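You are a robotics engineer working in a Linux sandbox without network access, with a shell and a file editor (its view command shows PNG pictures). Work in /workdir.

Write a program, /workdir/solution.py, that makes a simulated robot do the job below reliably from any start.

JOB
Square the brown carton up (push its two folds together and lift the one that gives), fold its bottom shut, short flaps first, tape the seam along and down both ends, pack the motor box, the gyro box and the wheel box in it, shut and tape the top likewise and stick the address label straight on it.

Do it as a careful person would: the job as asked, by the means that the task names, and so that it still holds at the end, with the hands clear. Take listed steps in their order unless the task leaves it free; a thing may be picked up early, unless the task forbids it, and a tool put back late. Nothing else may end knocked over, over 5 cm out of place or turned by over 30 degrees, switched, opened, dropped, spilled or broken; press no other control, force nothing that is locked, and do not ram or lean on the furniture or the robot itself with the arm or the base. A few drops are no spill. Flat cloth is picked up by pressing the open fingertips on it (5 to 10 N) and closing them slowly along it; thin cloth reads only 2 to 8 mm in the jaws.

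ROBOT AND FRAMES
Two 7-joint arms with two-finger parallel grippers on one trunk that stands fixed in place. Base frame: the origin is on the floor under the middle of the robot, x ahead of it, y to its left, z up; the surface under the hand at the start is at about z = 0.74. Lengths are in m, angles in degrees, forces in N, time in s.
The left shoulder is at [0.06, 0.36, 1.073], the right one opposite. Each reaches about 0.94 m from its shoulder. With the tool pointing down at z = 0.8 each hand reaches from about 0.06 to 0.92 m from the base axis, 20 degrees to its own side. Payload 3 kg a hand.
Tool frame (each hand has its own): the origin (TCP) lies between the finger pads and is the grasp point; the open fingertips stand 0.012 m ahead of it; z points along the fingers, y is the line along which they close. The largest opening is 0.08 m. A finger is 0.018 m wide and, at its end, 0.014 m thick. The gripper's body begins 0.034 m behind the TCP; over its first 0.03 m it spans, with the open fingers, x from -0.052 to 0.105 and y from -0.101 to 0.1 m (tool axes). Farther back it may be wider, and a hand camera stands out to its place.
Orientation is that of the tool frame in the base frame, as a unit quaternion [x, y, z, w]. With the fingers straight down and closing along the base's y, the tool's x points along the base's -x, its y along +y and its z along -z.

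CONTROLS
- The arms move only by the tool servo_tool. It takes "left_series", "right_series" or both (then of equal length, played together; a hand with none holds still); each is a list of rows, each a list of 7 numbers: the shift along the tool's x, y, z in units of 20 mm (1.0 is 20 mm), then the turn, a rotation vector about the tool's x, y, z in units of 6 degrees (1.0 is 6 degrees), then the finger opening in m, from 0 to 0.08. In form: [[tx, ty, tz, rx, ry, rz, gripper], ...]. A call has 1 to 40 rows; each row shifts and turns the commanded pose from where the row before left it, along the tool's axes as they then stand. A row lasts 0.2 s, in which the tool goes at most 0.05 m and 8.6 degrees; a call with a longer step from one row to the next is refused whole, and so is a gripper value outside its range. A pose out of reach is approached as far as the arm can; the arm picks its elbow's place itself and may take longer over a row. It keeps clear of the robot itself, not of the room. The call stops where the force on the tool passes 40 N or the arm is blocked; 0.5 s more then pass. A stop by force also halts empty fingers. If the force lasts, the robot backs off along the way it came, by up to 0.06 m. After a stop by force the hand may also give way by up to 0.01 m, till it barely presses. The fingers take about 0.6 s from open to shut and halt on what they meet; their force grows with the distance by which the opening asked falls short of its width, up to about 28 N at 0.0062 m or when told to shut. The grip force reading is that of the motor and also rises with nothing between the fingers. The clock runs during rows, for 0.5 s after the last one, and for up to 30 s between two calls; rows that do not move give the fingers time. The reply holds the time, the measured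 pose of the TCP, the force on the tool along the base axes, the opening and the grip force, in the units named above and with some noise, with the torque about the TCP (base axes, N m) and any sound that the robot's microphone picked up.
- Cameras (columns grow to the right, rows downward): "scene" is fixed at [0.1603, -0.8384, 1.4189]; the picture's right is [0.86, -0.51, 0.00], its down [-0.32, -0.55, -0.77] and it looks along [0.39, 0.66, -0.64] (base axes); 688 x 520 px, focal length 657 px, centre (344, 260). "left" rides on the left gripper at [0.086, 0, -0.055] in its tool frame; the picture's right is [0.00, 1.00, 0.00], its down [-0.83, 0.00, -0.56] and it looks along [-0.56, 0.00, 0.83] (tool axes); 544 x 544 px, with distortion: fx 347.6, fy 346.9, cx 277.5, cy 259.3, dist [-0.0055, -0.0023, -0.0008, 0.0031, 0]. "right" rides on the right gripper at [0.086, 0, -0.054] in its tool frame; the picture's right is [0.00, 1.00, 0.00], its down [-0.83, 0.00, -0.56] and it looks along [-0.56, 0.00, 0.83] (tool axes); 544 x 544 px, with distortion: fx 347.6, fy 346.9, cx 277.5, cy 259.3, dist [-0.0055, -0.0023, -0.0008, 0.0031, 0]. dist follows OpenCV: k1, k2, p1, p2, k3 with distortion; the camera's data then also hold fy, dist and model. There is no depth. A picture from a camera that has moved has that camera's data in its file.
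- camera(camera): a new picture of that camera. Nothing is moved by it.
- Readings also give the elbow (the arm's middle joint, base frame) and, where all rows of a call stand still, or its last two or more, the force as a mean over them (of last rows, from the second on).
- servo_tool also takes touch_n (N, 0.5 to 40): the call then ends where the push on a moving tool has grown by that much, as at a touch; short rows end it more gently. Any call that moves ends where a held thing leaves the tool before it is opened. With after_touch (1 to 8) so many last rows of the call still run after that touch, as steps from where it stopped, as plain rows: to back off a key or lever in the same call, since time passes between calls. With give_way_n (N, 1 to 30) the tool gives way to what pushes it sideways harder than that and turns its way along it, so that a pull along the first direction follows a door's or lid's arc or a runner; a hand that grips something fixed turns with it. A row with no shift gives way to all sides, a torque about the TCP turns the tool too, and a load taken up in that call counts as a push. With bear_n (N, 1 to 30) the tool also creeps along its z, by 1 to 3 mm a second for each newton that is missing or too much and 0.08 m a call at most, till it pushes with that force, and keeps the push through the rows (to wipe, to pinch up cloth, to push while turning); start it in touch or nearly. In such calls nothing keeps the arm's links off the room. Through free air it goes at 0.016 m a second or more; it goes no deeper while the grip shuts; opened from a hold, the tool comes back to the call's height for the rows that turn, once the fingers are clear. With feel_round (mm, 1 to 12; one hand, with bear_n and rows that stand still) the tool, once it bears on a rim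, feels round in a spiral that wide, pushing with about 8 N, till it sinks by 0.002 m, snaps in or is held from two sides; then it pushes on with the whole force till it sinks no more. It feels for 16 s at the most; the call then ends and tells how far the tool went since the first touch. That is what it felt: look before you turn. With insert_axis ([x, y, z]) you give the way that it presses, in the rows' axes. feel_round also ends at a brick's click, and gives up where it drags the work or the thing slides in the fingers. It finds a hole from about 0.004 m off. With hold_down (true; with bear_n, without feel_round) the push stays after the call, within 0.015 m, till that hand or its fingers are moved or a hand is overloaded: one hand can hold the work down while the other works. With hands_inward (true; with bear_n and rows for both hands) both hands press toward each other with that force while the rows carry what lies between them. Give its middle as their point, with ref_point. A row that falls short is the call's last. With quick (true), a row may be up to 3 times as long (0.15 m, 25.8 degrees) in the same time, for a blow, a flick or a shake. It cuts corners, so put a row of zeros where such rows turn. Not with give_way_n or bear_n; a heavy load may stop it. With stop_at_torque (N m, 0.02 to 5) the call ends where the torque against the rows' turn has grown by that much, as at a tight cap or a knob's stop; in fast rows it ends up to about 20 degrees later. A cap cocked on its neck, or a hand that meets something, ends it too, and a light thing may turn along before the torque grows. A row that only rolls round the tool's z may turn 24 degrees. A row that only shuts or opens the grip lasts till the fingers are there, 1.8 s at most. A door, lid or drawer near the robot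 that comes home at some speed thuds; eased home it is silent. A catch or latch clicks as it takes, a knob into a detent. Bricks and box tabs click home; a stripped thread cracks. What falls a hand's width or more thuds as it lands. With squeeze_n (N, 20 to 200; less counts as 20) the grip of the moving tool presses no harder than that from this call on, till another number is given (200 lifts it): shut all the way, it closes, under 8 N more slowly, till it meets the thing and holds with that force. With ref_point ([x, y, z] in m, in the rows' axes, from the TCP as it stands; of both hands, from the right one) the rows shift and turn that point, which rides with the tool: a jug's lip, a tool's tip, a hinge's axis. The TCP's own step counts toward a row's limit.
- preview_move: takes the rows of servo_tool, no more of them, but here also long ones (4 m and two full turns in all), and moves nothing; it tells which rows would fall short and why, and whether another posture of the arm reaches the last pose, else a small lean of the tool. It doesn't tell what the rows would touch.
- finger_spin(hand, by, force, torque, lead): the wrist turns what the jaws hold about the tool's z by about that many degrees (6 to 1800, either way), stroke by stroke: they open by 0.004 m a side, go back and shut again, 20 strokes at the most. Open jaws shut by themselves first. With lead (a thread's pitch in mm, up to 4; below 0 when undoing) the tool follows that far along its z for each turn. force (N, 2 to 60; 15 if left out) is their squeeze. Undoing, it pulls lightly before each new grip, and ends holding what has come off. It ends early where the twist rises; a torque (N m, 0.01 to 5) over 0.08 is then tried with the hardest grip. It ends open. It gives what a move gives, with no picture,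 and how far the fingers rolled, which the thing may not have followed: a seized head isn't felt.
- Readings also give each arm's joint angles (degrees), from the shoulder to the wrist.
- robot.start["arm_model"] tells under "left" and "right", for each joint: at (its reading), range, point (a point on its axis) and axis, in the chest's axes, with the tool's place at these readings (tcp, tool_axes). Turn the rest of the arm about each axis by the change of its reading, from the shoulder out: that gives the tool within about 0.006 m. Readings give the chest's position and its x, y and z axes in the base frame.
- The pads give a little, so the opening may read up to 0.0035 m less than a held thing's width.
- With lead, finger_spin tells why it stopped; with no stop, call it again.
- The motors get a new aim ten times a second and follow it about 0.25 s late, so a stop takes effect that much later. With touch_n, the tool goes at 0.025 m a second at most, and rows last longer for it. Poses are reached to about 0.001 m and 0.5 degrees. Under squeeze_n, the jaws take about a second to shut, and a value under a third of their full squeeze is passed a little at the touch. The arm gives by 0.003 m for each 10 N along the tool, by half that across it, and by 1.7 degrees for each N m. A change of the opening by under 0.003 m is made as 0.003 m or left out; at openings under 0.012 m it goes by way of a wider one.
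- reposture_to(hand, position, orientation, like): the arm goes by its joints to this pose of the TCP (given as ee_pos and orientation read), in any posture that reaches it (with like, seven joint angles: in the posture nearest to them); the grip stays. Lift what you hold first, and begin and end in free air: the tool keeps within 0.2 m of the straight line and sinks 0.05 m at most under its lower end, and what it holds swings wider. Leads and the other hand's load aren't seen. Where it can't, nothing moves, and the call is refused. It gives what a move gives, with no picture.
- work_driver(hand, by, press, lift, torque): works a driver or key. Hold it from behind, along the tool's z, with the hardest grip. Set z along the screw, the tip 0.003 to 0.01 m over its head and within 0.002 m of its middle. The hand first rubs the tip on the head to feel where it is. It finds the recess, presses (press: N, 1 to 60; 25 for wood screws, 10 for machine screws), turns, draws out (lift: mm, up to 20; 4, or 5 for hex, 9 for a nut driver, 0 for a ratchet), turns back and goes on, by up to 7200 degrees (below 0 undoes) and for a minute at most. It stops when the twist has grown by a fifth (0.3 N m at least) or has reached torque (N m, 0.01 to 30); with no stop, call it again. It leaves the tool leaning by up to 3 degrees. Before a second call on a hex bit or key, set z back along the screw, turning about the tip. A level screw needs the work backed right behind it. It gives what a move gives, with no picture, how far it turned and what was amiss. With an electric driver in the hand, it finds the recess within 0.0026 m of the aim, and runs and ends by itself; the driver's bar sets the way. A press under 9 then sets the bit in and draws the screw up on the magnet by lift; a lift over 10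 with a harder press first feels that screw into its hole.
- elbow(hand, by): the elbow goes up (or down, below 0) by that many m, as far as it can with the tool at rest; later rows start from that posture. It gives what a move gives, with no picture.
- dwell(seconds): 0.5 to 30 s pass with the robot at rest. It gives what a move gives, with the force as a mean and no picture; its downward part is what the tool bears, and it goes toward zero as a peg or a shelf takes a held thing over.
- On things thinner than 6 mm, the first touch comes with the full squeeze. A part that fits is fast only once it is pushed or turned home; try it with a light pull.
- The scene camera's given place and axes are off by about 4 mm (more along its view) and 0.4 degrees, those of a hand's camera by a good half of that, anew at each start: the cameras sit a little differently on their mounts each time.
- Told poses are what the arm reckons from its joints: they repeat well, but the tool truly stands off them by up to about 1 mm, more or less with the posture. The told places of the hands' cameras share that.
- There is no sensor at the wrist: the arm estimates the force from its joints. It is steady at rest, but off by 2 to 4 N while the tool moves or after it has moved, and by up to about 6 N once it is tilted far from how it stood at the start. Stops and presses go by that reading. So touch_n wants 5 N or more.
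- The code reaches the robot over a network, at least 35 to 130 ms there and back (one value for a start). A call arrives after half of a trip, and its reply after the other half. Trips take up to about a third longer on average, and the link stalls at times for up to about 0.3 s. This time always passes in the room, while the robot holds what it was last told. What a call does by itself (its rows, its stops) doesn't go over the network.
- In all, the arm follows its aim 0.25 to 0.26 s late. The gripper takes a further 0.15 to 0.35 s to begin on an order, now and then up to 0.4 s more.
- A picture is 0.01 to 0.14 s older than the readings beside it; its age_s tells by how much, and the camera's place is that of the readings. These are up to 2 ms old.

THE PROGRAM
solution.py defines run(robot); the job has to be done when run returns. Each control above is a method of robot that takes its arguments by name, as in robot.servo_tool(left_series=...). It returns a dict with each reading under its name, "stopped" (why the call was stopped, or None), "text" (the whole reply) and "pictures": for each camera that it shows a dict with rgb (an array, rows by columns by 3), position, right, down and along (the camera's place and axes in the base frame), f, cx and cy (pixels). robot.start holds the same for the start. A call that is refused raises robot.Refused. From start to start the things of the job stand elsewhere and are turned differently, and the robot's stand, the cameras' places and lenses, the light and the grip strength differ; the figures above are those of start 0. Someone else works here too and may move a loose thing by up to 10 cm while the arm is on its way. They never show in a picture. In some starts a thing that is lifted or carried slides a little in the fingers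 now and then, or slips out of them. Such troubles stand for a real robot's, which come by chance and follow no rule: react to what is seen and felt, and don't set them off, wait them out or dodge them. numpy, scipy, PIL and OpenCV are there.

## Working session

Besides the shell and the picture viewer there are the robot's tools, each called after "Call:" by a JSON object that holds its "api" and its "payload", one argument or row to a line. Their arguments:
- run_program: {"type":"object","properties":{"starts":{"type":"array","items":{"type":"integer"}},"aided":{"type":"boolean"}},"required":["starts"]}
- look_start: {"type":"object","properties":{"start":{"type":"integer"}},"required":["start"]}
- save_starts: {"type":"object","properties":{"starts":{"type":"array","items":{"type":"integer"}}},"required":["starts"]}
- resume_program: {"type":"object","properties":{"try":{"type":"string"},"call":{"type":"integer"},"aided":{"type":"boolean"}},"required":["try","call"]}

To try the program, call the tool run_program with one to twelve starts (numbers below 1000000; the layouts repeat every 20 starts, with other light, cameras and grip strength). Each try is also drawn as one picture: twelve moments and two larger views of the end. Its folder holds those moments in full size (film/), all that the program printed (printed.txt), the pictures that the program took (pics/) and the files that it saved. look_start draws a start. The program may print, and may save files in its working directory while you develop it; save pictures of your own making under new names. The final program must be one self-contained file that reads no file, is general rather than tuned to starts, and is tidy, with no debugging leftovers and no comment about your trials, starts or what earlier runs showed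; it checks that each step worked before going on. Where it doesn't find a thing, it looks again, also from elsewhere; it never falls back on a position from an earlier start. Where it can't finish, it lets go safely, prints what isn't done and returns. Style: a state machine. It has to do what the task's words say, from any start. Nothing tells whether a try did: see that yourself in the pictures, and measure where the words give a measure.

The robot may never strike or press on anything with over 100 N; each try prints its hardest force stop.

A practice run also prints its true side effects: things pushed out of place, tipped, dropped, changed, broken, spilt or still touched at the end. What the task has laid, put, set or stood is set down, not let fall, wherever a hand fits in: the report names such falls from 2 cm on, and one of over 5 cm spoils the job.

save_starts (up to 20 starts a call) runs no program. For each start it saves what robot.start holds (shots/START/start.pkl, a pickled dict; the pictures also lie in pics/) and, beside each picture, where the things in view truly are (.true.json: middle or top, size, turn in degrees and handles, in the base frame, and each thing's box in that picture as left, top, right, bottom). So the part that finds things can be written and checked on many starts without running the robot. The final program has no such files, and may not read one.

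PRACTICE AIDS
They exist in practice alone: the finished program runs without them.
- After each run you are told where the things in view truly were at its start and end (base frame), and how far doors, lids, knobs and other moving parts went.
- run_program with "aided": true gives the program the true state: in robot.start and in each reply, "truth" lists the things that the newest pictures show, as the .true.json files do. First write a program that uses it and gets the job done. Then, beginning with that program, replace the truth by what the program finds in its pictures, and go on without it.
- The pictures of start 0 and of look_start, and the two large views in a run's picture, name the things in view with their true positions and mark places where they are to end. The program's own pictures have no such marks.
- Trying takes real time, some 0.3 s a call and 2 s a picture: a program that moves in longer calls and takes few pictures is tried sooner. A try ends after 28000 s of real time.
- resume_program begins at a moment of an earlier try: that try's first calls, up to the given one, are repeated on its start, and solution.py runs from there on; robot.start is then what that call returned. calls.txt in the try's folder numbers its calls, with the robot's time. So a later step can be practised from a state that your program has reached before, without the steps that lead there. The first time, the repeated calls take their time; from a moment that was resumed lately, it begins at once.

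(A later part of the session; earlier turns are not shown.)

```bash
cd /workdir; awk 'length>125 {print FILENAME": "FNR": "$0}' src/*.py; cat src/a_base.py src/e_room.py
```

```text
src/e_room.py: 272:             return self.best_slide(LEFT, box, body, [*touches_on(size), *far_touches_on(size)], blocks, shifts, clearance, [0])
"""Square, shut, tape, pack, close and label a carton with two arms."""

import math
import re
from collections import Counter
from contextlib import contextmanager, suppress
from functools import partial
from typing import NamedTuple

import cv2
import numpy as np
from scipy.optimize import least_squares, minimize
from scipy.spatial.transform import Rotation

# ---------------------------------------------------------------- geometry

X, Y, Z = np.eye(3)
ORIGIN = np.zeros(3)


def vec(*values):
    return np.array(values, float)


def unit(v):
    return v / np.linalg.norm(v)


def sin(degrees):
    return math.sin(math.radians(degrees))


def cos(degrees):
    return math.cos(math.radians(degrees))


def wrap(degrees, period=360):
    """The equal angle nearest to zero."""
    return (degrees + period / 2) % period - period / 2


def heading(v):
    return math.degrees(math.atan2(v[1], v[0]))


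def ramp(value, low, high):
    """0 at low, 1 at high."""
    return np.clip((value - low) / (high - low), 0, 1)


def span(start, stop, step):
    """Values after start, up to stop, at most step apart."""
    count = max(1, math.ceil(abs(stop - start) / step - 1e-9))
    return np.linspace(start, stop, count + 1)[1:]


def turned(axis, degrees):
    return cv2.Rodrigues(axis * math.radians(degrees))[0]


def axes(z, x):
    """The orientation with that z axis and its x axis nearest to x."""
    z = unit(z)
    x = unit(x - z * (x @ z))
    return np.column_stack([x, np.cross(z, x), z])


class Pose(NamedTuple):
    p: np.ndarray
    R: np.ndarray

    def __call__(self, points):
        return self.p + np.asarray(points) @ self.R.T

    def __matmul__(self, other):
        return Pose(self(other.p), self.R @ other.R)

    def inverse(self):
        return Pose(-self.p @ self.R, self.R.T)

    def shifted(self, shift):
        return Pose(self.p + shift, self.R)

    def blend(self, other, share):
        turn = Rotation.from_matrix(self.R.T @ other.R).as_rotvec()
        return Pose(self.p + share * (other.p - self.p), self.R @ cv2.Rodrigues(share * turn)[0])

    def angle_to(self, other):
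        return math.degrees(math.acos(np.clip((np.trace(self.R.T @ other.R) - 1) / 2, -1, 1)))

    @property
    def yaw(self):
        return heading(self.R[:, 0])


def place(x, y, z, yaw=0.0):
    return Pose(vec(x, y, z), turned(Z, yaw))


def twist(axis, degrees):
    return Pose(ORIGIN, turned(axis, degrees))


def apart(a, b):
    return np.linalg.norm((a.p - b.p)[:2])


def corners(low, high):
    return np.stack(np.meshgrid(*zip(low, high)), -1).reshape(-1, 3)


def circle(radius, count=48):
    return np.array([vec(radius * cos(angle), radius * sin(angle), 0) for angle in np.arange(count) * 360 / count])


def put(own, point, R):
    """The pose with orientation R whose own point lies at point."""
    return Pose(point - R @ own, R)


# ---------------------------------------------------------------- the things

TABLE = 0.74

# The carton's frame lies in the middle of its walls, x along the seam, z toward the end in work.
LENGTH, WIDTH = 0.095, 0.0675  # half of the inside
BOARD = 0.0035
FLAP = 0.067
SHORT_HINGE, LONG_HINGE, LID = 0.0415, 0.0455, 0.0465
ON_SIDE, ON_FLAPS, ON_BOTTOM = TABLE + 0.071, TABLE + 0.113, TABLE + LID  # heights of that middle
FLAT_LENGTH, FLAT_WIDTH = LENGTH + WIDTH, 0.1115

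BOXES = {"motor box": vec(0.068, 0.048, 0.036), "gyro box": vec(0.060, 0.042, 0.026),
         "wheel box": vec(0.086, 0.045, 0.030)}
FLOOR, STACK = 2 * BOARD - LID, 0.07  # in the carton's frame, and how high boxes may be stacked on it

# The gun's frame lies in its handle, x toward the roller, y toward the roll.
GUN_HEIGHT = TABLE + 0.029
HANDLE, HANDLE_END = corners((-0.1, -0.011, -0.012), (0.03, 0.011, 0.012)), -0.078 * X
ROLLER, ROLLER_RADIUS = vec(0.194, -0.033, 0), 0.012
NOSE = vec(0.2025, -0.0415, -0.028)
CREEP = 0.00033  # of the hanging gun out of the jaws, for each degree that it is levered in them
ROLL, ROLL_RADIUS = vec(0.0875, 0.0265, 0), 0.055
ROLL_RIMS = np.vstack([ROLL + circle(ROLL_RADIUS, 24) + side * 0.025 * Z for side in (-1, 1)])
# How the gun may come to rest, in a frame on the table under its roll, with x toward its nose.
GUN_RESTS = {name: put(ROLL, height * Z, turned(Y, pitch) @ turned(X, roll)) for name, height, pitch, roll in (
    ("upright", 0.029, 0, 0), ("on its back", 0.029, -4, 180),
    ("on its rim", 0.055, -22, -90), ("on its nose", 0.055, 50, -90), ("on its edge", 0.059, -6, 90))}
LYING = "upright", "on its back"
TAIL = 0.052  # of tape down each end

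LEAFLET_LEAN, LEAFLET_WIDTH, LEAFLET_TOP = 29.5, 0.42, TABLE + 0.265


class Trouble(Exception):
    """A step did not go as it should."""


class OutOfReach(Trouble):
    """A hand fell short of a pose."""

    def __str__(self):
        return f"the {self.args[0]} hand fell short"


class Lost(Trouble):
    """A thing has slipped out of the hands."""


class Unseen(Trouble):
    """A thing was not found in the pictures."""

    def __str__(self):
        return f"the {self.args[0]} was not found"


def expect(condition, trouble, kind=Trouble):
    if not condition:
        raise kind(trouble)


# ---------------------------------------------------------------- where there is room

def frame_points(low, high, step):
    """Points along the edges of a box."""
    lines = [np.linspace(a, b, math.ceil((b - a) / step) + 1) for a, b in zip(low, high)]
    points = np.stack(np.meshgrid(*lines), -1).reshape(-1, 3)
    return points[(np.isclose(points, low) | np.isclose(points, high)).sum(1) >= 2]


def hand_points(opening):
    return np.vstack([frame_points(low, high, max(0.016, 0.45 * np.subtract(high, low).min()))
                      for low, high in hand_parts(opening)])


def swept(frame, beats, opening):
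    """The outlines of the hands at all those beats."""
    return np.vstack([(frame @ pose)(hand_points(opening)) for beat in beats for pose in beat.values()])


def underside(*clouds):
    """The lowest of those points in each small square of the table."""
    points = np.vstack(clouds)
    points = points[np.argsort(points[:, 2])]
    return points[np.unique(np.round(points[:, :2] / 0.008), axis=0, return_index=True)[1]]


def footprint(half_x, half_y):
    """Points on the table, closely along a rectangle's rim and more sparsely within."""
    inner = np.meshgrid(span(-half_x, half_x, 0.025), span(-half_y, half_y, 0.025), [TABLE])
    return np.vstack([frame_points((-half_x, -half_y, TABLE), (half_x, half_y, TABLE), 0.01),
                      np.stack(inner, -1).reshape(-1, 3)])


def grid(xs, ys):
    """Shifts on the table, a centimetre apart, within those two ranges."""
    return np.stack(np.meshgrid(*(np.arange(low, high + 0.005, 0.01) for low, high in (xs, ys)), [0]), -1).reshape(-1, 3)


def level(pose):
    return place(*pose.p[:2], 0, pose.yaw)


def between(stops):
    """Poses close together on the way through those stops."""
    return [a.blend(b, share) for a, b in zip(stops, stops[1:])
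            for share in span(0, 1, 1 / max(np.linalg.norm(b.p - a.p) / 0.012, a.angle_to(b) / 4, 1))]


class Block(NamedTuple):
    """An upright prism on the table: a rectangle about the pose, widened by a radius."""
    pose: Pose
    half: tuple
    top: float
    radius: float = 0.0

    def clearance(self, points, shifts=ORIGIN[None]):
        """How near those points come, for each of the shifts."""
        points = points[points[:, 2] < TABLE + self.top + ENOUGH]
        offsets = (points[:, :2] - self.pose.p[:2]) @ self.pose.R[:2, :2]
        x, y = (np.abs(offsets[:, i] + shifts[:, :2] @ self.pose.R[:2, i:i + 1]) - self.half[i] for i in (0, 1))
        aside = np.hypot(np.maximum(x, 0), np.maximum(y, 0)) + np.minimum(np.maximum(x, y), 0) - self.radius
        above = points[:, 2] - TABLE - self.top
        distance = np.hypot(np.maximum(aside, 0), np.maximum(above, 0)) + np.minimum(np.maximum(aside, above), 0)
        return distance.min(1, initial=ENOUGH)

    def outline(self):
        return level(self.pose)(corners((*np.negative(self.half), TABLE), (*self.half, TABLE + self.top)))


class Plan(NamedTuple):
    way: list
    points: np.ndarray  # all that moves there, in the base frame
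    score: float


class Slide(NamedTuple):
    """How to slide a thing along the table under the fingertips."""
    merit: float
    way: list
    touch: Pose  # the hand's pose in the thing's frame
    opening: float


ENOUGH, SCANT = 0.02, 0.006  # clearances: more than the one is no better, less than the other is a risk
SHIFT_COST = 0.009  # the clearance that it is worth to leave a box where it lies


def worth(clearance):
    return clearance + 3 * np.minimum(clearance - SCANT, 0)


class Room:
    """What stands on the table, as last seen, and the choice of places for the work."""

    def __init__(self, front, left, leaflet, gun, feeder, boxes):
        self.front, self.left, self.leaflet = front, left, leaflet
        self.gun, self.feeder, self.boxes = gun, feeder, boxes
        self.right = gun.p[1] - 0.07
        self.sizes = dict(BOXES)  # as the boxes lie
        self.gun_away = False

    def box_shape(self, name):
        return box_shape(name, self.sizes[name])

    def box_blocks(self, but=None):
        return [Block(box, self.sizes[name][:2] / 2, self.sizes[name][2]) for name, box in self.boxes.items() if name != but]

    def clearance(self, points, shifts=ORIGIN[None], also=()):
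        """How near those points come to anything but the boxes, for each of the shifts."""
        blocks = [Block(self.feeder, (0.059, 0.06), 0.077), Block(self.feeder @ place(-0.06, 0, 0), (0.023, 0.03), 0.079),
                  Block(place(0.6, self.right - 0.5, 0), (0.5, 0.5), 0.06), *also]
        if not self.gun_away:
            blocks += [Block(self.gun @ place(*ROLL), (0, 0), 0.058, ROLL_RADIUS),
                       Block(self.gun @ place(-0.035, 0, 0), (0.066, 0.012), 0.043),
                       Block(self.gun @ place(0.11, -0.02, 0), (0.097, 0.026), 0.058)]
        return np.min([self.off_leaflet(points, shifts)] + [block.clearance(points, shifts) for block in blocks], 0)

    def off_leaflet(self, points, shifts):
        """How far those points stay before the leaning leaflet or to the left of it, for each of the shifts."""
        offsets = points[points[:, 2] < LEAFLET_TOP + ENOUGH] - self.leaflet.p
        ways = self.leaflet.R @ vec(-cos(LEAFLET_LEAN), 0, sin(LEAFLET_LEAN)), self.leaflet.R @ Y
        before, left = (offsets @ way + (shifts @ way)[:, None] for way in ways)
        return np.maximum(before, left - LEAFLET_WIDTH / 2 - ENOUGH).min(1, initial=1)

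    def on_table(self, points, shifts):
        """How far those points stay from the table's edges, for each of the shifts."""
        return np.minimum(points[:, 0].min() + shifts[:, 0] - self.front, self.left - points[:, 1].max() - shifts[:, 1])

    def judge(self, points, shifts, least, tidying):
        """The worth of the clearance; while tidying, a box in the way counts as the cost of shifting it."""
        least, cost = np.minimum(least, self.clearance(points, shifts)), 0
        for block in self.box_blocks():
            clear = block.clearance(points, shifts)
            shifted = tidying & (clear < SCANT)
            least, cost = np.where(shifted, least, np.minimum(least, clear)), cost + SHIFT_COST * shifted
        return worth(least) - cost

    def places(self, body, feet, shifts, yaws, dislike, tidying, count=1):
        """The best places for a body that stands on those feet."""
        found = []
        for yaw in yaws:
            turn = twist(Z, yaw)
            score = self.judge(turn(body), shifts, self.on_table(turn(feet), shifts), tidying) - dislike(shifts, yaw)
            found += [(score[i], turn.shifted(shifts[i])) for i in np.argsort(-score)[:max(1, count // 4)]]
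        found.sort(key=lambda entry: -entry[0])
        return [Plan([pose], pose(body), score) for score, pose in found[:count]]

    def place_to_square(self, flat, tidying=False):
        """The way of the flat carton to where both hands can get at its folds."""
        flat, sheet = level(flat), footprint(FLAT_LENGTH, FLAT_WIDTH)
        body = underside(sheet, swept(place(0, 0, TABLE), [beside_both_folds(), *backing_off(0.014)[:2]], 0.04))
        feet = np.vstack([footprint(FLAT_LENGTH - 0.01, 0.05), footprint(FLAT_LENGTH + 0.025, 0.03)])

        def dislike(shifts, yaw):
            x, y = shifts.T[:2]
            cramped = (np.maximum(0.44 + 0.002 * max(-95 - yaw, 0) - x, 0) + np.maximum(x - 0.6, 0)
                       + np.maximum(np.abs(y + 0.21) - 0.11, 0))
            effort = np.linalg.norm(shifts - flat.p, axis=1) + 0.002 * abs(wrap(yaw - flat.yaw))
            return 0.04 * effort + 0.3 * cramped + 4e-5 * max(abs(yaw - TIP_YAW) - 7, 0)

        here, = self.places(body, feet, flat.p[None], [flat.yaw], dislike, tidying)
        plans = [Plan([], here.points, here.score + 0.002)] if -124 < flat.yaw < -36 else []
        lies_free = self.judge(flat(sheet), ORIGIN[None], SCANT, False)[0]
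        for plan in self.places(body, feet, grid((0.42, 0.6), (-0.32, -0.1)), range(-122, -36, 5), dislike, tidying, 40):
            goal = plan.way[0]
            for way in ([goal], [Pose(goal.p, flat.R), goal], [Pose(flat.p, goal.R), goal]):
                trail = np.vstack([pose(sheet) for pose in between([flat, *way])])
                squeeze = self.judge(trail, ORIGIN[None], SCANT, False)[0] - lies_free
                plans.append(Plan(way, underside(plan.points, trail), plan.score + min(squeeze, 0) / 2 - 1e-4 * len(way)))
        return max(plans, key=lambda plan: plan.score)

    def place_to_tip(self, tube, tidying=False):
        """Where the tube is taken from the sides: as it lies, if that will do."""
        tube, sheet = level(tube), footprint(0.1, FLAT_WIDTH)
        body = underside(sheet, swept(place(0, 0, ON_SIDE), [tube_clamp(0), tube_clamp(0.018)], CLAMP_OPENING))
        dislike = lambda shifts, yaw: awkward_tip(shifts, yaw) + 0.02 * np.linalg.norm(shifts - tube.p, axis=1)
        feet = sheet * vec(1, 0.5, 1)
        best, = self.places(body, feet, grid((0.45, 0.58), (-0.3, -0.06)), TIP_YAWS, dislike, tidying)
        here, = self.places(body, feet, tube.p[None], [tube.yaw], dislike, tidying)
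        return here if here.score > best.score - 0.008 else best

    def place_to_stand(self, tidying=False):
        """Where the tube is stood on its top flaps and can be turned round."""
        body = underside(footprint(0.11, 0.08), circle(0.125) + TABLE * Z,
                         swept(place(0, 0, ON_FLAPS) @ twist(X, -90), [tube_clamp(0), tube_clamp(0.018)], CLAMP_OPENING))
        dislike = lambda shifts, yaw: awkward_tip(shifts, yaw) + 0.02 * np.linalg.norm(shifts - WORK_MIDDLE, axis=1)
        return self.places(body, circle(0.115), grid((0.45, 0.58), (-0.31, -0.06)), TIP_YAWS, dislike, tidying)[0]

    def bench(self, end, tidying=False):
        """Where the carton stands while that end is shut and taped."""
        carton = place(0, 0, ON_FLAPS if end == "bottom" else ON_BOTTOM)
        gun = np.vstack([ROLL + circle(ROLL_RADIUS) + side * 0.029 * Z for side in (-1, 1)] + [ROLLER + circle(0.012)])
        gun = np.vstack([gun, GUN_GRIP(hand_points(0.022))])
        clouds = [footprint(0.1, 0.072), (carton @ gun_at(LENGTH + 0.028, LID - TAIL, FAR_LEAN))(gun)]
        if end == "bottom":
            clouds += [circle(0.125) + TABLE * Z,
                       swept(carton @ twist(Y, 180), [side_clamp(-45, 0), side_clamp(-45, 0.02)], 0.06)]
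        else:
            beats = [side_clamp(30, 0), side_clamp(30, 0.02), on_long_flaps(-75), in_long_flaps(-85)]
            clouds += [swept(carton, beats, 0.06)]
        hand_work = [Block(self.gun, (0.04, 0.102), 0.0)]
        if end == "top":
            hand_work.append(Block(self.feeder @ place(-0.155, -0.015, 0), (0.095, 0.045), 0.0))
        left_wrist, gun_grip = across_seam(0)(-0.3 * Z), (self.gun @ GUN_GRIP).p
        right_wrist = gun_grip + 0.088 * unit((SHOULDER[RIGHT] - gun_grip) * (X + Y))

        def dislike(shifts, yaw):
            x, y = (shifts - WORK_MIDDLE).T[:2]
            spare = yaw - handy_yaw(shifts)
            askew = 0.0008 * np.maximum(np.abs(spare) - 2, 0) + 0.004 * np.maximum(-spare - (3 if end == "bottom" else 8), 0)
            near_end, handle_end, far_stack = (np.hypot(*(shifts + turned(Z, yaw) @ (ahead * X) - SHOULDER[hand]).T[:2])
                                               for hand, ahead in ((RIGHT, -LENGTH), (RIGHT, -0.34), (LEFT, 0.029)))
            cramped = (np.maximum(0.35 - near_end, 0) + 0.3 * np.maximum(-0.045 - x, 0)
                       + (1 if end == "bottom" else 0.2) * np.maximum(0.163 - handle_end, 0))
            wrists_apart = np.hypot(*(shifts + turned(Z, yaw) @ left_wrist - right_wrist).T[:2])
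            arms_crossed = (np.maximum(0.67 * x - 0.77 * y + 0.0036 * yaw - 0.175, 0)
                            + np.maximum((0.275 if end == "bottom" else 0.255) - wrists_apart, 0))
            stretched = np.maximum(far_stack - 0.775, 0)
            in_the_way = sum(ENOUGH - block.clearance(twist(Z, yaw)(clouds[0]), shifts) for block in hand_work)
            return askew + cramped + arms_crossed + 2 * stretched * (end == "top") + in_the_way + 0.03 * np.hypot(x, y)

        shifts = grid((0.45, 0.58), (-0.31, -0.05))
        return self.places(underside(*clouds), footprint(0.11, 0.08), shifts, range(-6, 28, 3), dislike, tidying)[0]

    def grasps(self, name, box, carton, shifts=ORIGIN[None]):
        """Both ways round to take that box, each with the hand's clearance for each of the shifts."""
        size, found = self.sizes[name], []
        for frame in (box, box @ twist(Z, 180)):
            hand = place(*frame.p[:2], TABLE + size[2] / 2, frame.yaw) @ box_grip(size)
            clear = self.clearance(underside(hand(hand_points(size[1] + GRASP_SLACK))), shifts,
                                   self.box_blocks(name) + [open_carton(carton)])
            found.append((hand, clear - strain(LEFT, hand.shifted(shifts.mean(0))) - stretch(LEFT, hand, shifts)))
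        return found

    def grasp(self, name, carton):
        hand, clear = max(self.grasps(name, self.boxes[name], carton), key=lambda grasp: grasp[1][0])
        return hand, clear[0]

    def box_in_the_way(self, flat):
        """Of the boxes that would hinder the work or cannot be taken, the first that has a good way out, and that slide."""
        square = self.place_to_square(flat, True)
        later = [self.place_to_tip([flat, *square.way][-1] @ TUBE_ON_FLAT, True), self.place_to_stand(True),
                 self.bench("bottom", True), self.bench("top", True)]
        needed, carton = np.vstack([plan.points for plan in later]), later[-1].way[0]
        sheet = level(flat)(footprint(FLAT_LENGTH, FLAT_WIDTH))
        hindering = [name for name, block in zip(self.boxes, self.box_blocks())
                     if min(block.clearance(needed)[0], self.grasp(name, carton)[1] + 0.002) < SCANT
                     or block.clearance(square.points)[0] < min(SCANT, block.clearance(sheet)[0] - 0.002)]
        keep_clear, obstacle = underside(needed, square.points), Block(flat, (FLAT_LENGTH, FLAT_WIDTH), 0.011)
        slides = [(name, slide) for name in hindering if (slide := self.shift_of(name, carton, keep_clear, obstacle))]
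        return max(slides, key=lambda entry: min(entry[1].merit, ENOUGH), default=None)

    def box_hemmed_in(self, name, carton):
        """How to shift that box, if it cannot be taken where it lies."""
        if self.grasp(name, carton)[1] < SCANT / 2:
            return self.shift_of(name, carton, level(carton)(footprint(0.1, 0.072)), open_carton(carton))
        return None

    def shift_of(self, name, carton, keep_clear, obstacle):
        """The way to slide a box to where it is out of the way and can be taken, with the touch and opening for it."""
        size, box = self.sizes[name], level(self.boxes[name])
        body, blocks = footprint(*size[:2] / 2), self.box_blocks(name) + [obstacle]
        shifts = grid((box.p[0] - 0.16, box.p[0] + 0.16), (box.p[1] - 0.08, box.p[1] + 0.16))

        def clearance(turn):
            return np.min([self.clearance(turn(body), shifts, blocks), self.on_table(turn(body), shifts),
                           Block(turn, size[:2] / 2, size[2]).clearance(keep_clear, -shifts),
                           np.maximum(*(clear for _, clear in self.grasps(name, turn, carton, shifts)))], 0)

        if stretch(LEFT, Pose(self.boxes[name].p, DOWN))[0] > FULL_REACH - STRETCHED:
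            return self.best_slide(LEFT, box, body, [*touches_on(size), *far_touches_on(size)], blocks, shifts, clearance, [0])
        return self.best_slide(LEFT, box, body, touches_on(size), blocks, shifts, clearance)

    def gun_hemmed_in(self, rest, gun, carton):
        """How to drag the fallen gun, if it cannot be taken as it is. Dragged sideways, a standing gun tips over."""
        gun, take = level(gun), at_handle_end(rest).shifted(TABLE * Z)
        body, hand = underside(GUN_RESTS[rest](GUN_OUTLINE) + TABLE * Z), underside(take(hand_points(GUN_OPENING)))
        blocks, width = self.box_blocks() + [shut_carton(carton)], 0.09 if rest in LYING else 0.04
        shifts = np.vstack([gun.p, grid((gun.p[0] - 0.2, gun.p[0] + 0.12), (gun.p[1] - 0.2, gun.p[1] + 0.12))[::3]])

        def promise(turn, shifts):
            if rest not in LYING:
                return np.abs(gun.inverse()(shifts)[:, 1]) - 0.08
            hands = [turn.shifted(shift) @ take for shift in shifts]
            awkward = [strain(RIGHT, pose) + apart(pose, within_reach(RIGHT, pose)) for pose in hands]
            return self.clearance(turn(hand), shifts, blocks) - awkward

        def clearance(turn):
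            follows_turn = ENOUGH + np.linalg.norm(shifts - gun.p, axis=1) - turn.angle_to(gun) / 300
            return np.min([self.clearance(turn(body), shifts, blocks), self.on_table(circle(0.04), shifts),
                           promise(turn, shifts), follows_turn], 0)

        if promise(twist(Z, gun.yaw), shifts[:1])[0] < SCANT / 2:
            top = vec(width, width, GUN_RESTS[rest](ROLL_RIMS)[:, 2].max())
            return self.best_slide(RIGHT, gun, body, touches_on(top), blocks, shifts, clearance)
        return None

    def best_slide(self, hand, start, body, touches, blocks, shifts, clearance, turns=range(-90, 91, 15)):
        """The way to slide a body to where the clearance for its turn is good, with the best of those touches."""
        touches = [(touch, opening, underside(touch(hand_points(opening)))) for touch, opening in touches]
        goals, options = [], []
        for by in turns:
            turn = twist(Z, start.yaw + by)
            score = worth(clearance(turn)) - 0.06 * np.linalg.norm(shifts - start.p, axis=1) - 5e-5 * abs(by)
            goals += [(score[i], turn.shifted(shifts[i])) for i in np.argsort(-score)[:6]]
        lies_free = min(self.clearance(start(body), also=blocks)[0], SCANT)
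        for score, goal in goals:
            way = [start, *between([start, goal])]
            trail = self.clearance(np.vstack([pose(body) for pose in way]), also=blocks)[0] - lies_free
            for touch, opening, outline in touches:
                clear = self.clearance(np.vstack([pose(outline) for pose in way[::3] + way[-1:]]), also=blocks)[0]
                if clear > SCANT / 2:
                    clear -= max(strain(hand, pose @ touch) + stretch(hand, pose @ touch)[0] for pose in (start, goal))
                    merit = score + 10 * min(trail, 0) + worth(min(clear, 0.01)) + 0.04 * opening - 0.01 * touch.R[2, 2]
                    options.append(Slide(merit, [start, goal], touch, opening))
        return max(options, key=lambda option: option.merit, default=None)


GUN_OUTLINE = np.vstack([ROLL_RIMS, frame_points(HANDLE[0], HANDLE[-1], 0.015),
                         frame_points((0.13, -0.044, -0.028), (0.203, -0.02, 0.028), 0.015)])
WORK_MIDDLE = vec(0.52, -0.17, 0)
TIP_YAW = -92  # of the tube when it is tipped
TIP_YAWS = TIP_YAW - 6, TIP_YAW, TIP_YAW + 6
TUBE_ON_FLAT = place(-0.03, 0, ON_SIDE - TABLE)


def handy_yaw(points):
    """The yaw of a seam there from which on the right arm has room for the gun at its near end."""
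    x, y = (points - WORK_MIDDLE).T[:2]
    return 16 - 115 * x + 55 * y - 180 * y ** 2


def awkward_tip(shifts, yaw):
    """How much the wrists are cramped when they tip the tube there."""
    x, y = shifts.T[:2]
    outside = np.maximum(0.47 - x, 0) + np.maximum(x - 0.58, 0) + np.maximum(np.abs(y + 0.17) - 0.12, 0)
    return 0.4 * outside + 0.0015 * np.maximum(np.abs(yaw - TIP_YAW - 35 * (y + 0.19)) - 6, 0)


def strain(hand, pose):
    """A cost, as a loss of clearance, for a wrist far from the middle of its range."""
    angle = abs(wrist_angle(hand, pose)[0] - WRIST_MIDDLE)
    return 1e-5 * angle + 0.002 * max(angle - 135, 0)


def stretch(hand, pose, shifts=ORIGIN[None]):
    """By how much the arm would have to reach too far, for each of the shifts."""
    return np.maximum(np.linalg.norm(pose(WRIST) + shifts - SHOULDER[hand], axis=1) - STRETCHED, 0)


def open_carton(carton):
    return Block(carton, (0.102, 0.128), 0.16)


def shut_carton(carton):
    return Block(carton, (0.102, 0.075), carton.p[2] + LID + 0.003 - TABLE)
```

```bash
cd /workdir; sed -n 1,400p src/f_job.py
```

```text
# ---------------------------------------------------------------- the job

def station(x, z, lean, lever=0.0):
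    return vec(x, z, lean, lever)


class Roller:
    """Leads the tape gun's roller over the carton and learns from its touch where it truly is.

    A station tells where the roller is, how the gun leans, and by what angle the hand is turned on beyond that.
    That levers the handle in the jaws, which is the only way to press hard enough on an end wall.
    """

    def __init__(self, arms, carton, grip, start):
        self.arms, self.carton, self.grip, self.station = arms, carton, grip, station(*start)
        self.skew = np.clip(handy_yaw(carton.p) - carton.yaw, 0, 12)
        self.slid = 0.0  # how much farther the gun sticks out of the hand than it should
        self.gap = arms.gap(RIGHT)
        self.lever = np.interp(arms.reading[RIGHT + "_finger_force"], (20, 29), (17, 6))

    def go(self, *stops):
        stops = [station(*stop) for stop in stops]
        way = [self.carton @ gun_at(x, z, lean, self.skew) @ self.grip.shifted(-self.slid * X) @ twist(Z, lever)
               for x, z, lean, lever in close_stations(self.station, *stops)]
        self.station = stops[-1]
        self.arms.persist({RIGHT: way + way[-1:]}, tries=2)

    def give(self):
        """How far the roller stays behind its aim, in the carton's axes."""
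        roller = self.grip.inverse()(ROLLER)
        return (self.arms.pose(RIGHT)(roller) - self.arms.aim[RIGHT](roller)) @ self.carton.R

    def bear(self, give):
        """Presses the roller on the lid till the arm and the jaws together give by that much."""
        for _ in range(7):
            levered = (self.arms.gap(RIGHT) - self.gap) / FINGER_WIDTH
            excess = self.give()[2] + levered * abs((gun_at(*self.station[:3]) @ self.grip).p[0] - self.station[0]) - give
            if abs(excess) < 0.001:
                return
            self.slid += np.clip(excess, -0.0055, 0.012) / cos(self.station[2])
            self.go(self.station + station(-0.0015, 0, 0))
        raise Trouble("the roller did not find the lid")

    def roll_on_wall(self, x, start, stop, lean):
        """Rolls from start to stop on an end wall, ever harder till the tape is heard to unwind."""
        for _ in range(3):
            self.go((x, start, lean, np.sign(x) * (self.lever - 4)))
            self.arms.heard = ""
            self.go((x, stop, lean, np.sign(x) * self.lever))
            if "rip" in self.arms.heard:
                return
            self.lever += 4
        raise Trouble("the tape did not stick")

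    def climb(self, goal):
        """Leads the roller over the far edge to that x: upward while it is held back, else onward."""
        for _ in range(14):
            if self.give()[0] > 0.003:
                self.slid += 0.003
                self.go(self.station)
            elif self.station[0] > goal:
                self.go(self.station - station(0.004, 0, 0))
            else:
                return
        raise Trouble("the roller did not get over the edge")

    def cut(self):
        """Tips the gun forward till its blade is heard to part the tape."""
        x, z, lean, lever = self.station
        self.arms.heard = ""
        for by in range(8, 29, 4):
            self.go((x, z - 0.0004 * (by + 2), lean + by, lever - by / 8))
            if "snap" in self.arms.heard:
                return
        raise Trouble("the tape was not cut")

    def leave(self):
        """Takes the gun off the carton, up and to the right."""
        x, z, lean, _ = self.station
        clear = x + math.copysign(0.022, x) * (z < LID)
        self.go((clear, z, lean), (clear, LID + 0.05, 0.6 * lean), (np.clip(x, -LENGTH, LENGTH), LID + 0.08, 0))
        self.arms.shift([RIGHT], vec(-x, -0.15, 0))


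STEPS = ("square the carton up", "fold the bottom shut", "tape the bottom", *(f"pack the {name}" for name in BOXES),
         "fold the top shut", "tape the top", "stick the label on")
MOST_TROUBLES = 5  # in one state at one stage of the job


class Job:
    """The state machine. A state looks, checks the step before it, does its own and returns the next state.

    After trouble the job goes on with self.fallback, which is the same state unless that has named another.
    """

    def __init__(self, robot):
        self.arms = Arms(robot)
        self.mount_errors = dict.fromkeys(HANDS, ORIGIN)
        self.whites = dict.fromkeys(HANDS)
        self.room = self.flat = self.tube = self.shear = self.carton = self.flaps = self.bench = self.fallback = None
        self.floor = 0.0  # how much higher the left hand has found the table
        self.end = "bottom"
        self.stacks = {-1: 0.0, 1: 0.0}  # of boxes at the carton's near and far ends
        self.done = set()
        self.visits, self.troubles = Counter(), Counter()
        self.visit = 0

    def run(self):
        state = self.survey
        while state:
            state = self.step(state)
        self.let_go()
        undone = [step for step in STEPS if step not in self.done]
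        if self.room and self.room.gun_away:
            undone.append("put the tape gun back")
        print("Not done: " + ", ".join(undone) + "." if undone else "The job is done.")

    def step(self, state):
        stage = state.__name__, self.end, sum(step.startswith("pack") for step in self.done)
        self.visits[stage] += 1
        self.visit, self.fallback = self.visits[stage], state
        try:
            return state()
        except (Trouble, ValueError) as trouble:
            print(f"{state.__name__}: {trouble}")
            self.troubles[stage] += 1
            return self.fallback if self.troubles[stage] < MOST_TROUBLES else None

    def let_go(self):
        """Sets down what a hand still holds and takes the hands away."""
        with suppress(Trouble):
            self.arms.set_down(HANDS)
        with suppress(Trouble):
            self.arms.park()

    # -- looking

    def picture(self, hand):
        arms = self.arms
        arms.dwell(0.5)
        view = View(arms.robot.camera(camera=hand)["pictures"][hand], arms.pose(hand), arms.gap(hand), self.whites[hand])
        self.whites[hand] = view.white
        return view.correct(self.mount_errors[hand])

    def look(self, viewpoints):
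        self.arms.set_down(viewpoints)
        self.arms.travel({hand: within_reach(hand, pose) for hand, pose in viewpoints.items()}, opening=0.08)
        return [self.picture(hand) for hand in viewpoints]

    def overview(self):
        """Views of the whole table, by the hands in turn, and from elsewhere at each visit."""
        aside = (0, 0.05, -0.05)[(self.visit - 1) % 3]
        return [view for x, elevation in ((0.45, 84), (0.66, 78))
                for view in self.look({hand: viewpoint(vec(x, y + aside, TABLE), 180, elevation, 0.5)
                                       for hand, y in ((LEFT, 0.06), (RIGHT, -0.34))})]

    def search(self, name, shapes, ys):
        """The key of the shape in which a thing has come to rest beside the carton, and its pose."""
        room = self.room

        def of_table(views):
            self.arms.park()
            return [view.without_floor(room.front, room.left) for view in views]

        def likeliest(views, xs, ys):
            carton = map(self.carton, carton_shape(self.carton.p[2] - TABLE, 0, self.flaps.values()))
            for part in [*carton, *(block.outline() for block in room.box_blocks(name))]:
                for view in views:
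                    view.hide(part)
            return find_likeliest(views, shapes, xs, ys)

        views = of_table(self.overview())
        self.carton, self.flaps = find_carton(views, self.carton, self.flaps)
        x, y, _ = likeliest(views, (room.front, room.leaflet.p[0] + 0.05), ys)[1].p
        views = [view for attempt in range(3) for view in self.look({LEFT if y > -0.15 else RIGHT: above((x, y), attempt)})]
        return likeliest(of_table(views), (x - 0.1, x + 0.1), (y - 0.1, y + 0.1))

    def seek(self, viewpoints, finder):
        """What the finder sees from the first of a few viewpoints that shows it."""
        for attempt in range(2):
            with suppress(Unseen):
                return finder(self.look(viewpoints(attempt)))
        return finder(self.look(viewpoints(2)))

    def see(self, hand, shape, last_seen):
        return self.seek(lambda attempt: {hand: above(last_seen(shape.mark), attempt)},
                         lambda views: find_near(views, shape, last_seen))

    def see_flat(self):
        self.flat = self.seek(lambda attempt: {RIGHT: above(self.flat.p + 0.03 * X, attempt)}, find_flat)
        return self.flat

    def see_tube(self):
        guess = self.tube
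        self.tube, self.shear = self.seek(lambda attempt: around(guess, attempt), lambda views: find_tube(views, guess))
        return self.tube

    def see_carton(self):
        for _ in range(2):
            guess = self.carton
            self.carton, self.flaps = self.seek(lambda attempt: around(guess, attempt),
                                                lambda views: find_carton(views, guess, self.flaps))
            if apart(guess, self.carton) < 0.04:
                break
        return self.carton

    def check(self, condition, trouble, fallback):
        if not condition:
            self.fallback = fallback
            raise Trouble(trouble)

    # -- moving

    def work(self, frame, beats, **options):
        return self.arms.move(at(frame, beats), **options)

    def reach(self, frame, beat, **options):
        self.arms.travel({hand: frame @ pose for hand, pose in beat.items()}, **options)

    def carry(self, frames, beat, **options):
        """Moves a frame through those poses while the hands keep their places in it."""
        self.arms.move({hand: [frame @ pose for frame in frames] for hand, pose in beat.items()}, **options)

    def check_clamp(self):
        expect(self.arms.squeeze() > 0.002, "the carton is not between the hands", Lost)

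    def slide(self, hand, way, touch):
        """From just above, presses the fingertips on a thing and draws it along; touch is the hand's pose in its frame."""
        self.carry([way[0].shifted(0.003 * Z)], {hand: touch}, step=0.012)
        self.carry([way[0].shifted(-0.004 * Z)], {hand: touch}, step=0.003)
        self.arms.persist({hand: [frame.shifted(-0.004 * Z) @ touch for frame in between(way)]}, step=0.009)
        self.arms.shift([hand], 0.04 * Z, step=0.015)

    def shift_box(self, name, slide):
        _, way, touch, opening = slide
        self.arms.travel({LEFT: (way[0] @ touch).shifted(0.05 * Z)}, opening=opening)
        find_again([self.picture(LEFT)], self.room.box_shape(name), self.room.boxes[name])
        self.slide(LEFT, way, touch)
        self.room.boxes[name] = self.see(LEFT, self.room.box_shape(name), way[-1])

    # -- states: making ready

    def survey(self):
        views = self.overview()
        for hand, own in zip(HANDS, (views[0::2], views[1::2])):
            error = find_mount_error(own)
            self.mount_errors[hand] = self.mount_errors[hand] + error
            for view in own:
                view.correct(error)
        front, left = find_table(views)
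        self.flat = find_flat(views)
        self.room = Room(front, left, find_leaflet(views, front), find(views, GUN, WORK_X, (-0.7, -0.2)),
                         find(views, FEEDER, WORK_X, (-0.25, 0.35)),
                         {name: find(views, box_shape(name, size), WORK_X, (-0.3, 0.35)) for name, size in BOXES.items()})
        self.arms.park()
        return self.make_room

    def make_room(self):
        self.fallback = self.survey
        shift = self.visit <= 6 and self.room.box_in_the_way(self.flat)
        if not shift:
            self.arms.park([LEFT])
            return self.place_flat
        self.shift_box(*shift)
        return self.make_room

    def place_flat(self):
        self.fallback = self.survey
        flat = self.see_flat()
        way = [level(flat), *self.room.place_to_square(flat).way]
        if apart(flat, way[-1]) < 0.004 and flat.angle_to(way[-1]) < 2 or self.visit > 6:
            return self.square_up
        touch = Pose(vec(0, 0, TABLE + 0.023), turned(Z, -way[0].blend(way[-1], 0.5).yaw) @ DOWN)
        self.arms.travel({RIGHT: (way[0] @ touch).shifted(0.05 * Z)}, opening=0.08)
        find_again([self.picture(RIGHT)], FLAT, flat, 0.025)
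        last = way[-1].p - way[-2].p
        beyond = place(*(way[-1].p + last * 0.003 / max(np.linalg.norm(last), 0.003)),
                       way[-1].yaw + np.clip(wrap(way[-1].yaw - way[0].yaw), -3, 3))
        self.slide(RIGHT, way + [beyond], touch)
        self.flat = way[-1].shifted(TABLE * Z)
        return self.place_flat

    # -- states: squaring the carton and standing it up

    def square_up(self):
        flat = self.flat
        self.fallback = self.survey
        self.reach(flat.shifted(0.05 * Z), beside_both_folds(), opening=0.04)
        find_again([self.picture(hand) for hand in HANDS], FLAT, flat)
        self.work(flat.shifted(0.008 * Z), [beside_both_folds()], step=0.02)
        self.work(flat, [beside_both_folds()], step=0.003)
        self.work(flat, [{LEFT: backstop(-0.007)}], step=0.0015, touch_n=6)
        self.floor = (flat.inverse() @ self.arms.aim[LEFT]).p[2] - backstop().p[2] + 0.0003
        return self.open_up(flat, FLAT_ANGLE)

    def square_again(self):
        """Takes the folds up again at the angle at which the walls have stayed."""
        angle, self.fallback = 90 - self.shear, self.place_tube
        flat = level(self.tube) @ place(WIDTH * (1 - cos(angle)) - riding(angle)[0], 0, TABLE)
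        self.arms.park()
        self.reach(flat.shifted(0.14 * Z), beside_both_folds(angle), opening=0.04)
        self.work(flat, [beside_both_folds(angle)], step=0.012)
        self.work(flat, [beside_both_folds(angle, 0.006)], step=0.004)
        return self.open_up(flat, angle)

    def open_up(self, flat, start):
        """Pushes the folds together, lifts the right one and leans the tube past square, since it springs back."""
        arms = self.arms
        self.tube, self.fallback = flat @ TUBE_ON_FLAT, self.place_tube
        try:
            self.work(flat, [at_both_folds(start, self.floor)], step=0.004)
            for first, last, step in ((FLAT_ANGLE, 48, 2), (48, 58, 1), (58, 68, 1), (68, 98, 2)):
                if last > start:
                    beats = [at_both_folds(angle, self.floor) for angle in span(max(first, start), last, step)]
                    arms.persist(at(flat, beats), tries=4)
            self.work(flat, backing_off(self.floor + 0.014), step=0.03)
            self.work(flat, [{LEFT: on_top_wall(99, rise)[LEFT]} for rise in (0.02, 0.001)], step=0.006)
            self.work(flat, [on_top_wall(angle) for angle in span(99, OVERBEND, 2)])
            arms.dwell(10)
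            self.work(flat, [on_top_wall(angle, 0.008 * ramp(angle, 125, 95)) for angle in span(OVERBEND, 95, 4)])
        finally:
            away = {hand: [arms.aim[hand].shifted(flat.R @ vec(-0.035 * SIDE[hand], 0, 0.025))] for hand in HANDS}
            arms.move(away, step=0.006)
        return self.place_tube

    def place_tube(self):
        self.fallback = self.turn_to_bench if self.carton else self.survey
        tube = self.see_tube()
        self.check(self.shear < 11, "the carton is not square", self.square_again)
        self.done.add("square the carton up")
        self.fallback = self.place_tube
        goal = self.room.place_to_tip(tube).way[0].shifted(ON_SIDE * Z)
        if apart(tube, goal) < 0.004 and tube.angle_to(goal) < 2 or self.visit > 2:
            return self.stand_up
        self.arms.park()
        self.reach(tube, tube_hold(0.025, 0.06), opening=HOLD_OPENING)
        with self.arms.undone_on_trouble():
            self.work(tube, [tube_hold(0.015)], step=0.02)
            self.work(tube, [tube_hold(-0.004)], step=0.004)
            self.check_clamp()
            self.carry(between([tube, tube.shifted(0.09 * Z), goal.shifted(0.09 * Z)]), tube_hold(-0.004))
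            self.check_clamp()
            self.work(goal, [tube_hold(-0.004, 0.012)], step=0.012)
            self.work(goal, [tube_hold(-0.004)], step=0.004)
        self.tube = goal
        self.work(goal, [tube_hold(0.015)], step=0.006)
        self.work(goal, [tube_hold(0.025, 0.06)])
        return self.place_tube

    def stand_up(self):
        tube, goal = self.tube, self.room.place_to_stand().way[0].shifted(ON_FLAPS * Z)
        lifted, stood = tube.shifted(0.12 * Z), goal @ twist(X, -90)
        self.carton, self.flaps, self.fallback = goal @ twist(Z, 180), dict.fromkeys(FLAPS, 0), self.place_tube
        self.arms.park()
        self.reach(tube.shifted(0.1 * Z), tube_clamp(0.03), opening=CLAMP_OPENING)
        with self.arms.undone_on_trouble():
            self.work(tube, [tube_clamp(0.018)], step=0.025)
            self.work(tube, [tube_clamp(-0.004)], step=0.004)
            self.work(lifted, [tube_clamp(-0.004)], step=0.012)
            self.check_clamp()
            self.carry([lifted.blend(goal.shifted(0.08 * Z), share) @ twist(X, -90 * share) for share in span(0, 1, 1 / 18)],
                       tube_clamp(-0.004))
            self.check_clamp()
            self.work(stood.shifted(0.015 * Z), [tube_clamp(-0.004)], step=0.015)
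            self.work(stood, [tube_clamp(-0.004)], step=0.005)
        self.fallback = self.turn_to_bench
        self.work(stood, [tube_clamp(0.018)], step=0.006)
        self.work(stood.shifted(0.15 * Z), [tube_clamp(0.05)])
        self.arms.park()
        return self.turn_to_bench

    def turn_to_bench(self):
        arms, carton = self.arms, self.see_carton()
        bench = self.bench = self.bench or self.room.bench("bottom").way[0].shifted(ON_FLAPS * Z)
        if apart(carton, bench) < 0.012 and carton.angle_to(bench) < 5 or self.visit > 4:
            return self.fold_short_flaps
        arms.travel({LEFT: PARK[LEFT], RIGHT: carton @ flap_pinch(0.06)}, opening=0.04)
        with arms.undone_on_trouble():
            self.work(carton, [{RIGHT: flap_pinch()}], step=0.02)
            arms.grip(RIGHT, 0)
            self.carry([carton, *between([carton, bench])], {RIGHT: flap_pinch(0.012)})
            self.work(bench, [{RIGHT: flap_pinch()}], step=0.004)
        self.carton = bench
        arms.grip(RIGHT, 0.025)
        self.work(bench, [{RIGHT: flap_pinch(0.07)}])
        return self.turn_to_bench

    # -- states: shutting an end

    def folded(self, *flaps):
        return all(self.flaps[flap] > 25 for flap in flaps)

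    def fold_short_flaps(self):
        arms = self.arms
        carton = self.see_carton() if self.end == "top" or self.visit > 1 else self.carton
        arc, way = [(0.005, 0.047), (0.021, 0.036)], [(0.03, 0.023), (0.03, -0.007)]
        if self.end == "bottom":
            way += [(0.026, -0.022), (0.02, -0.03), (0.014, -0.034)]
        arms.park()
```

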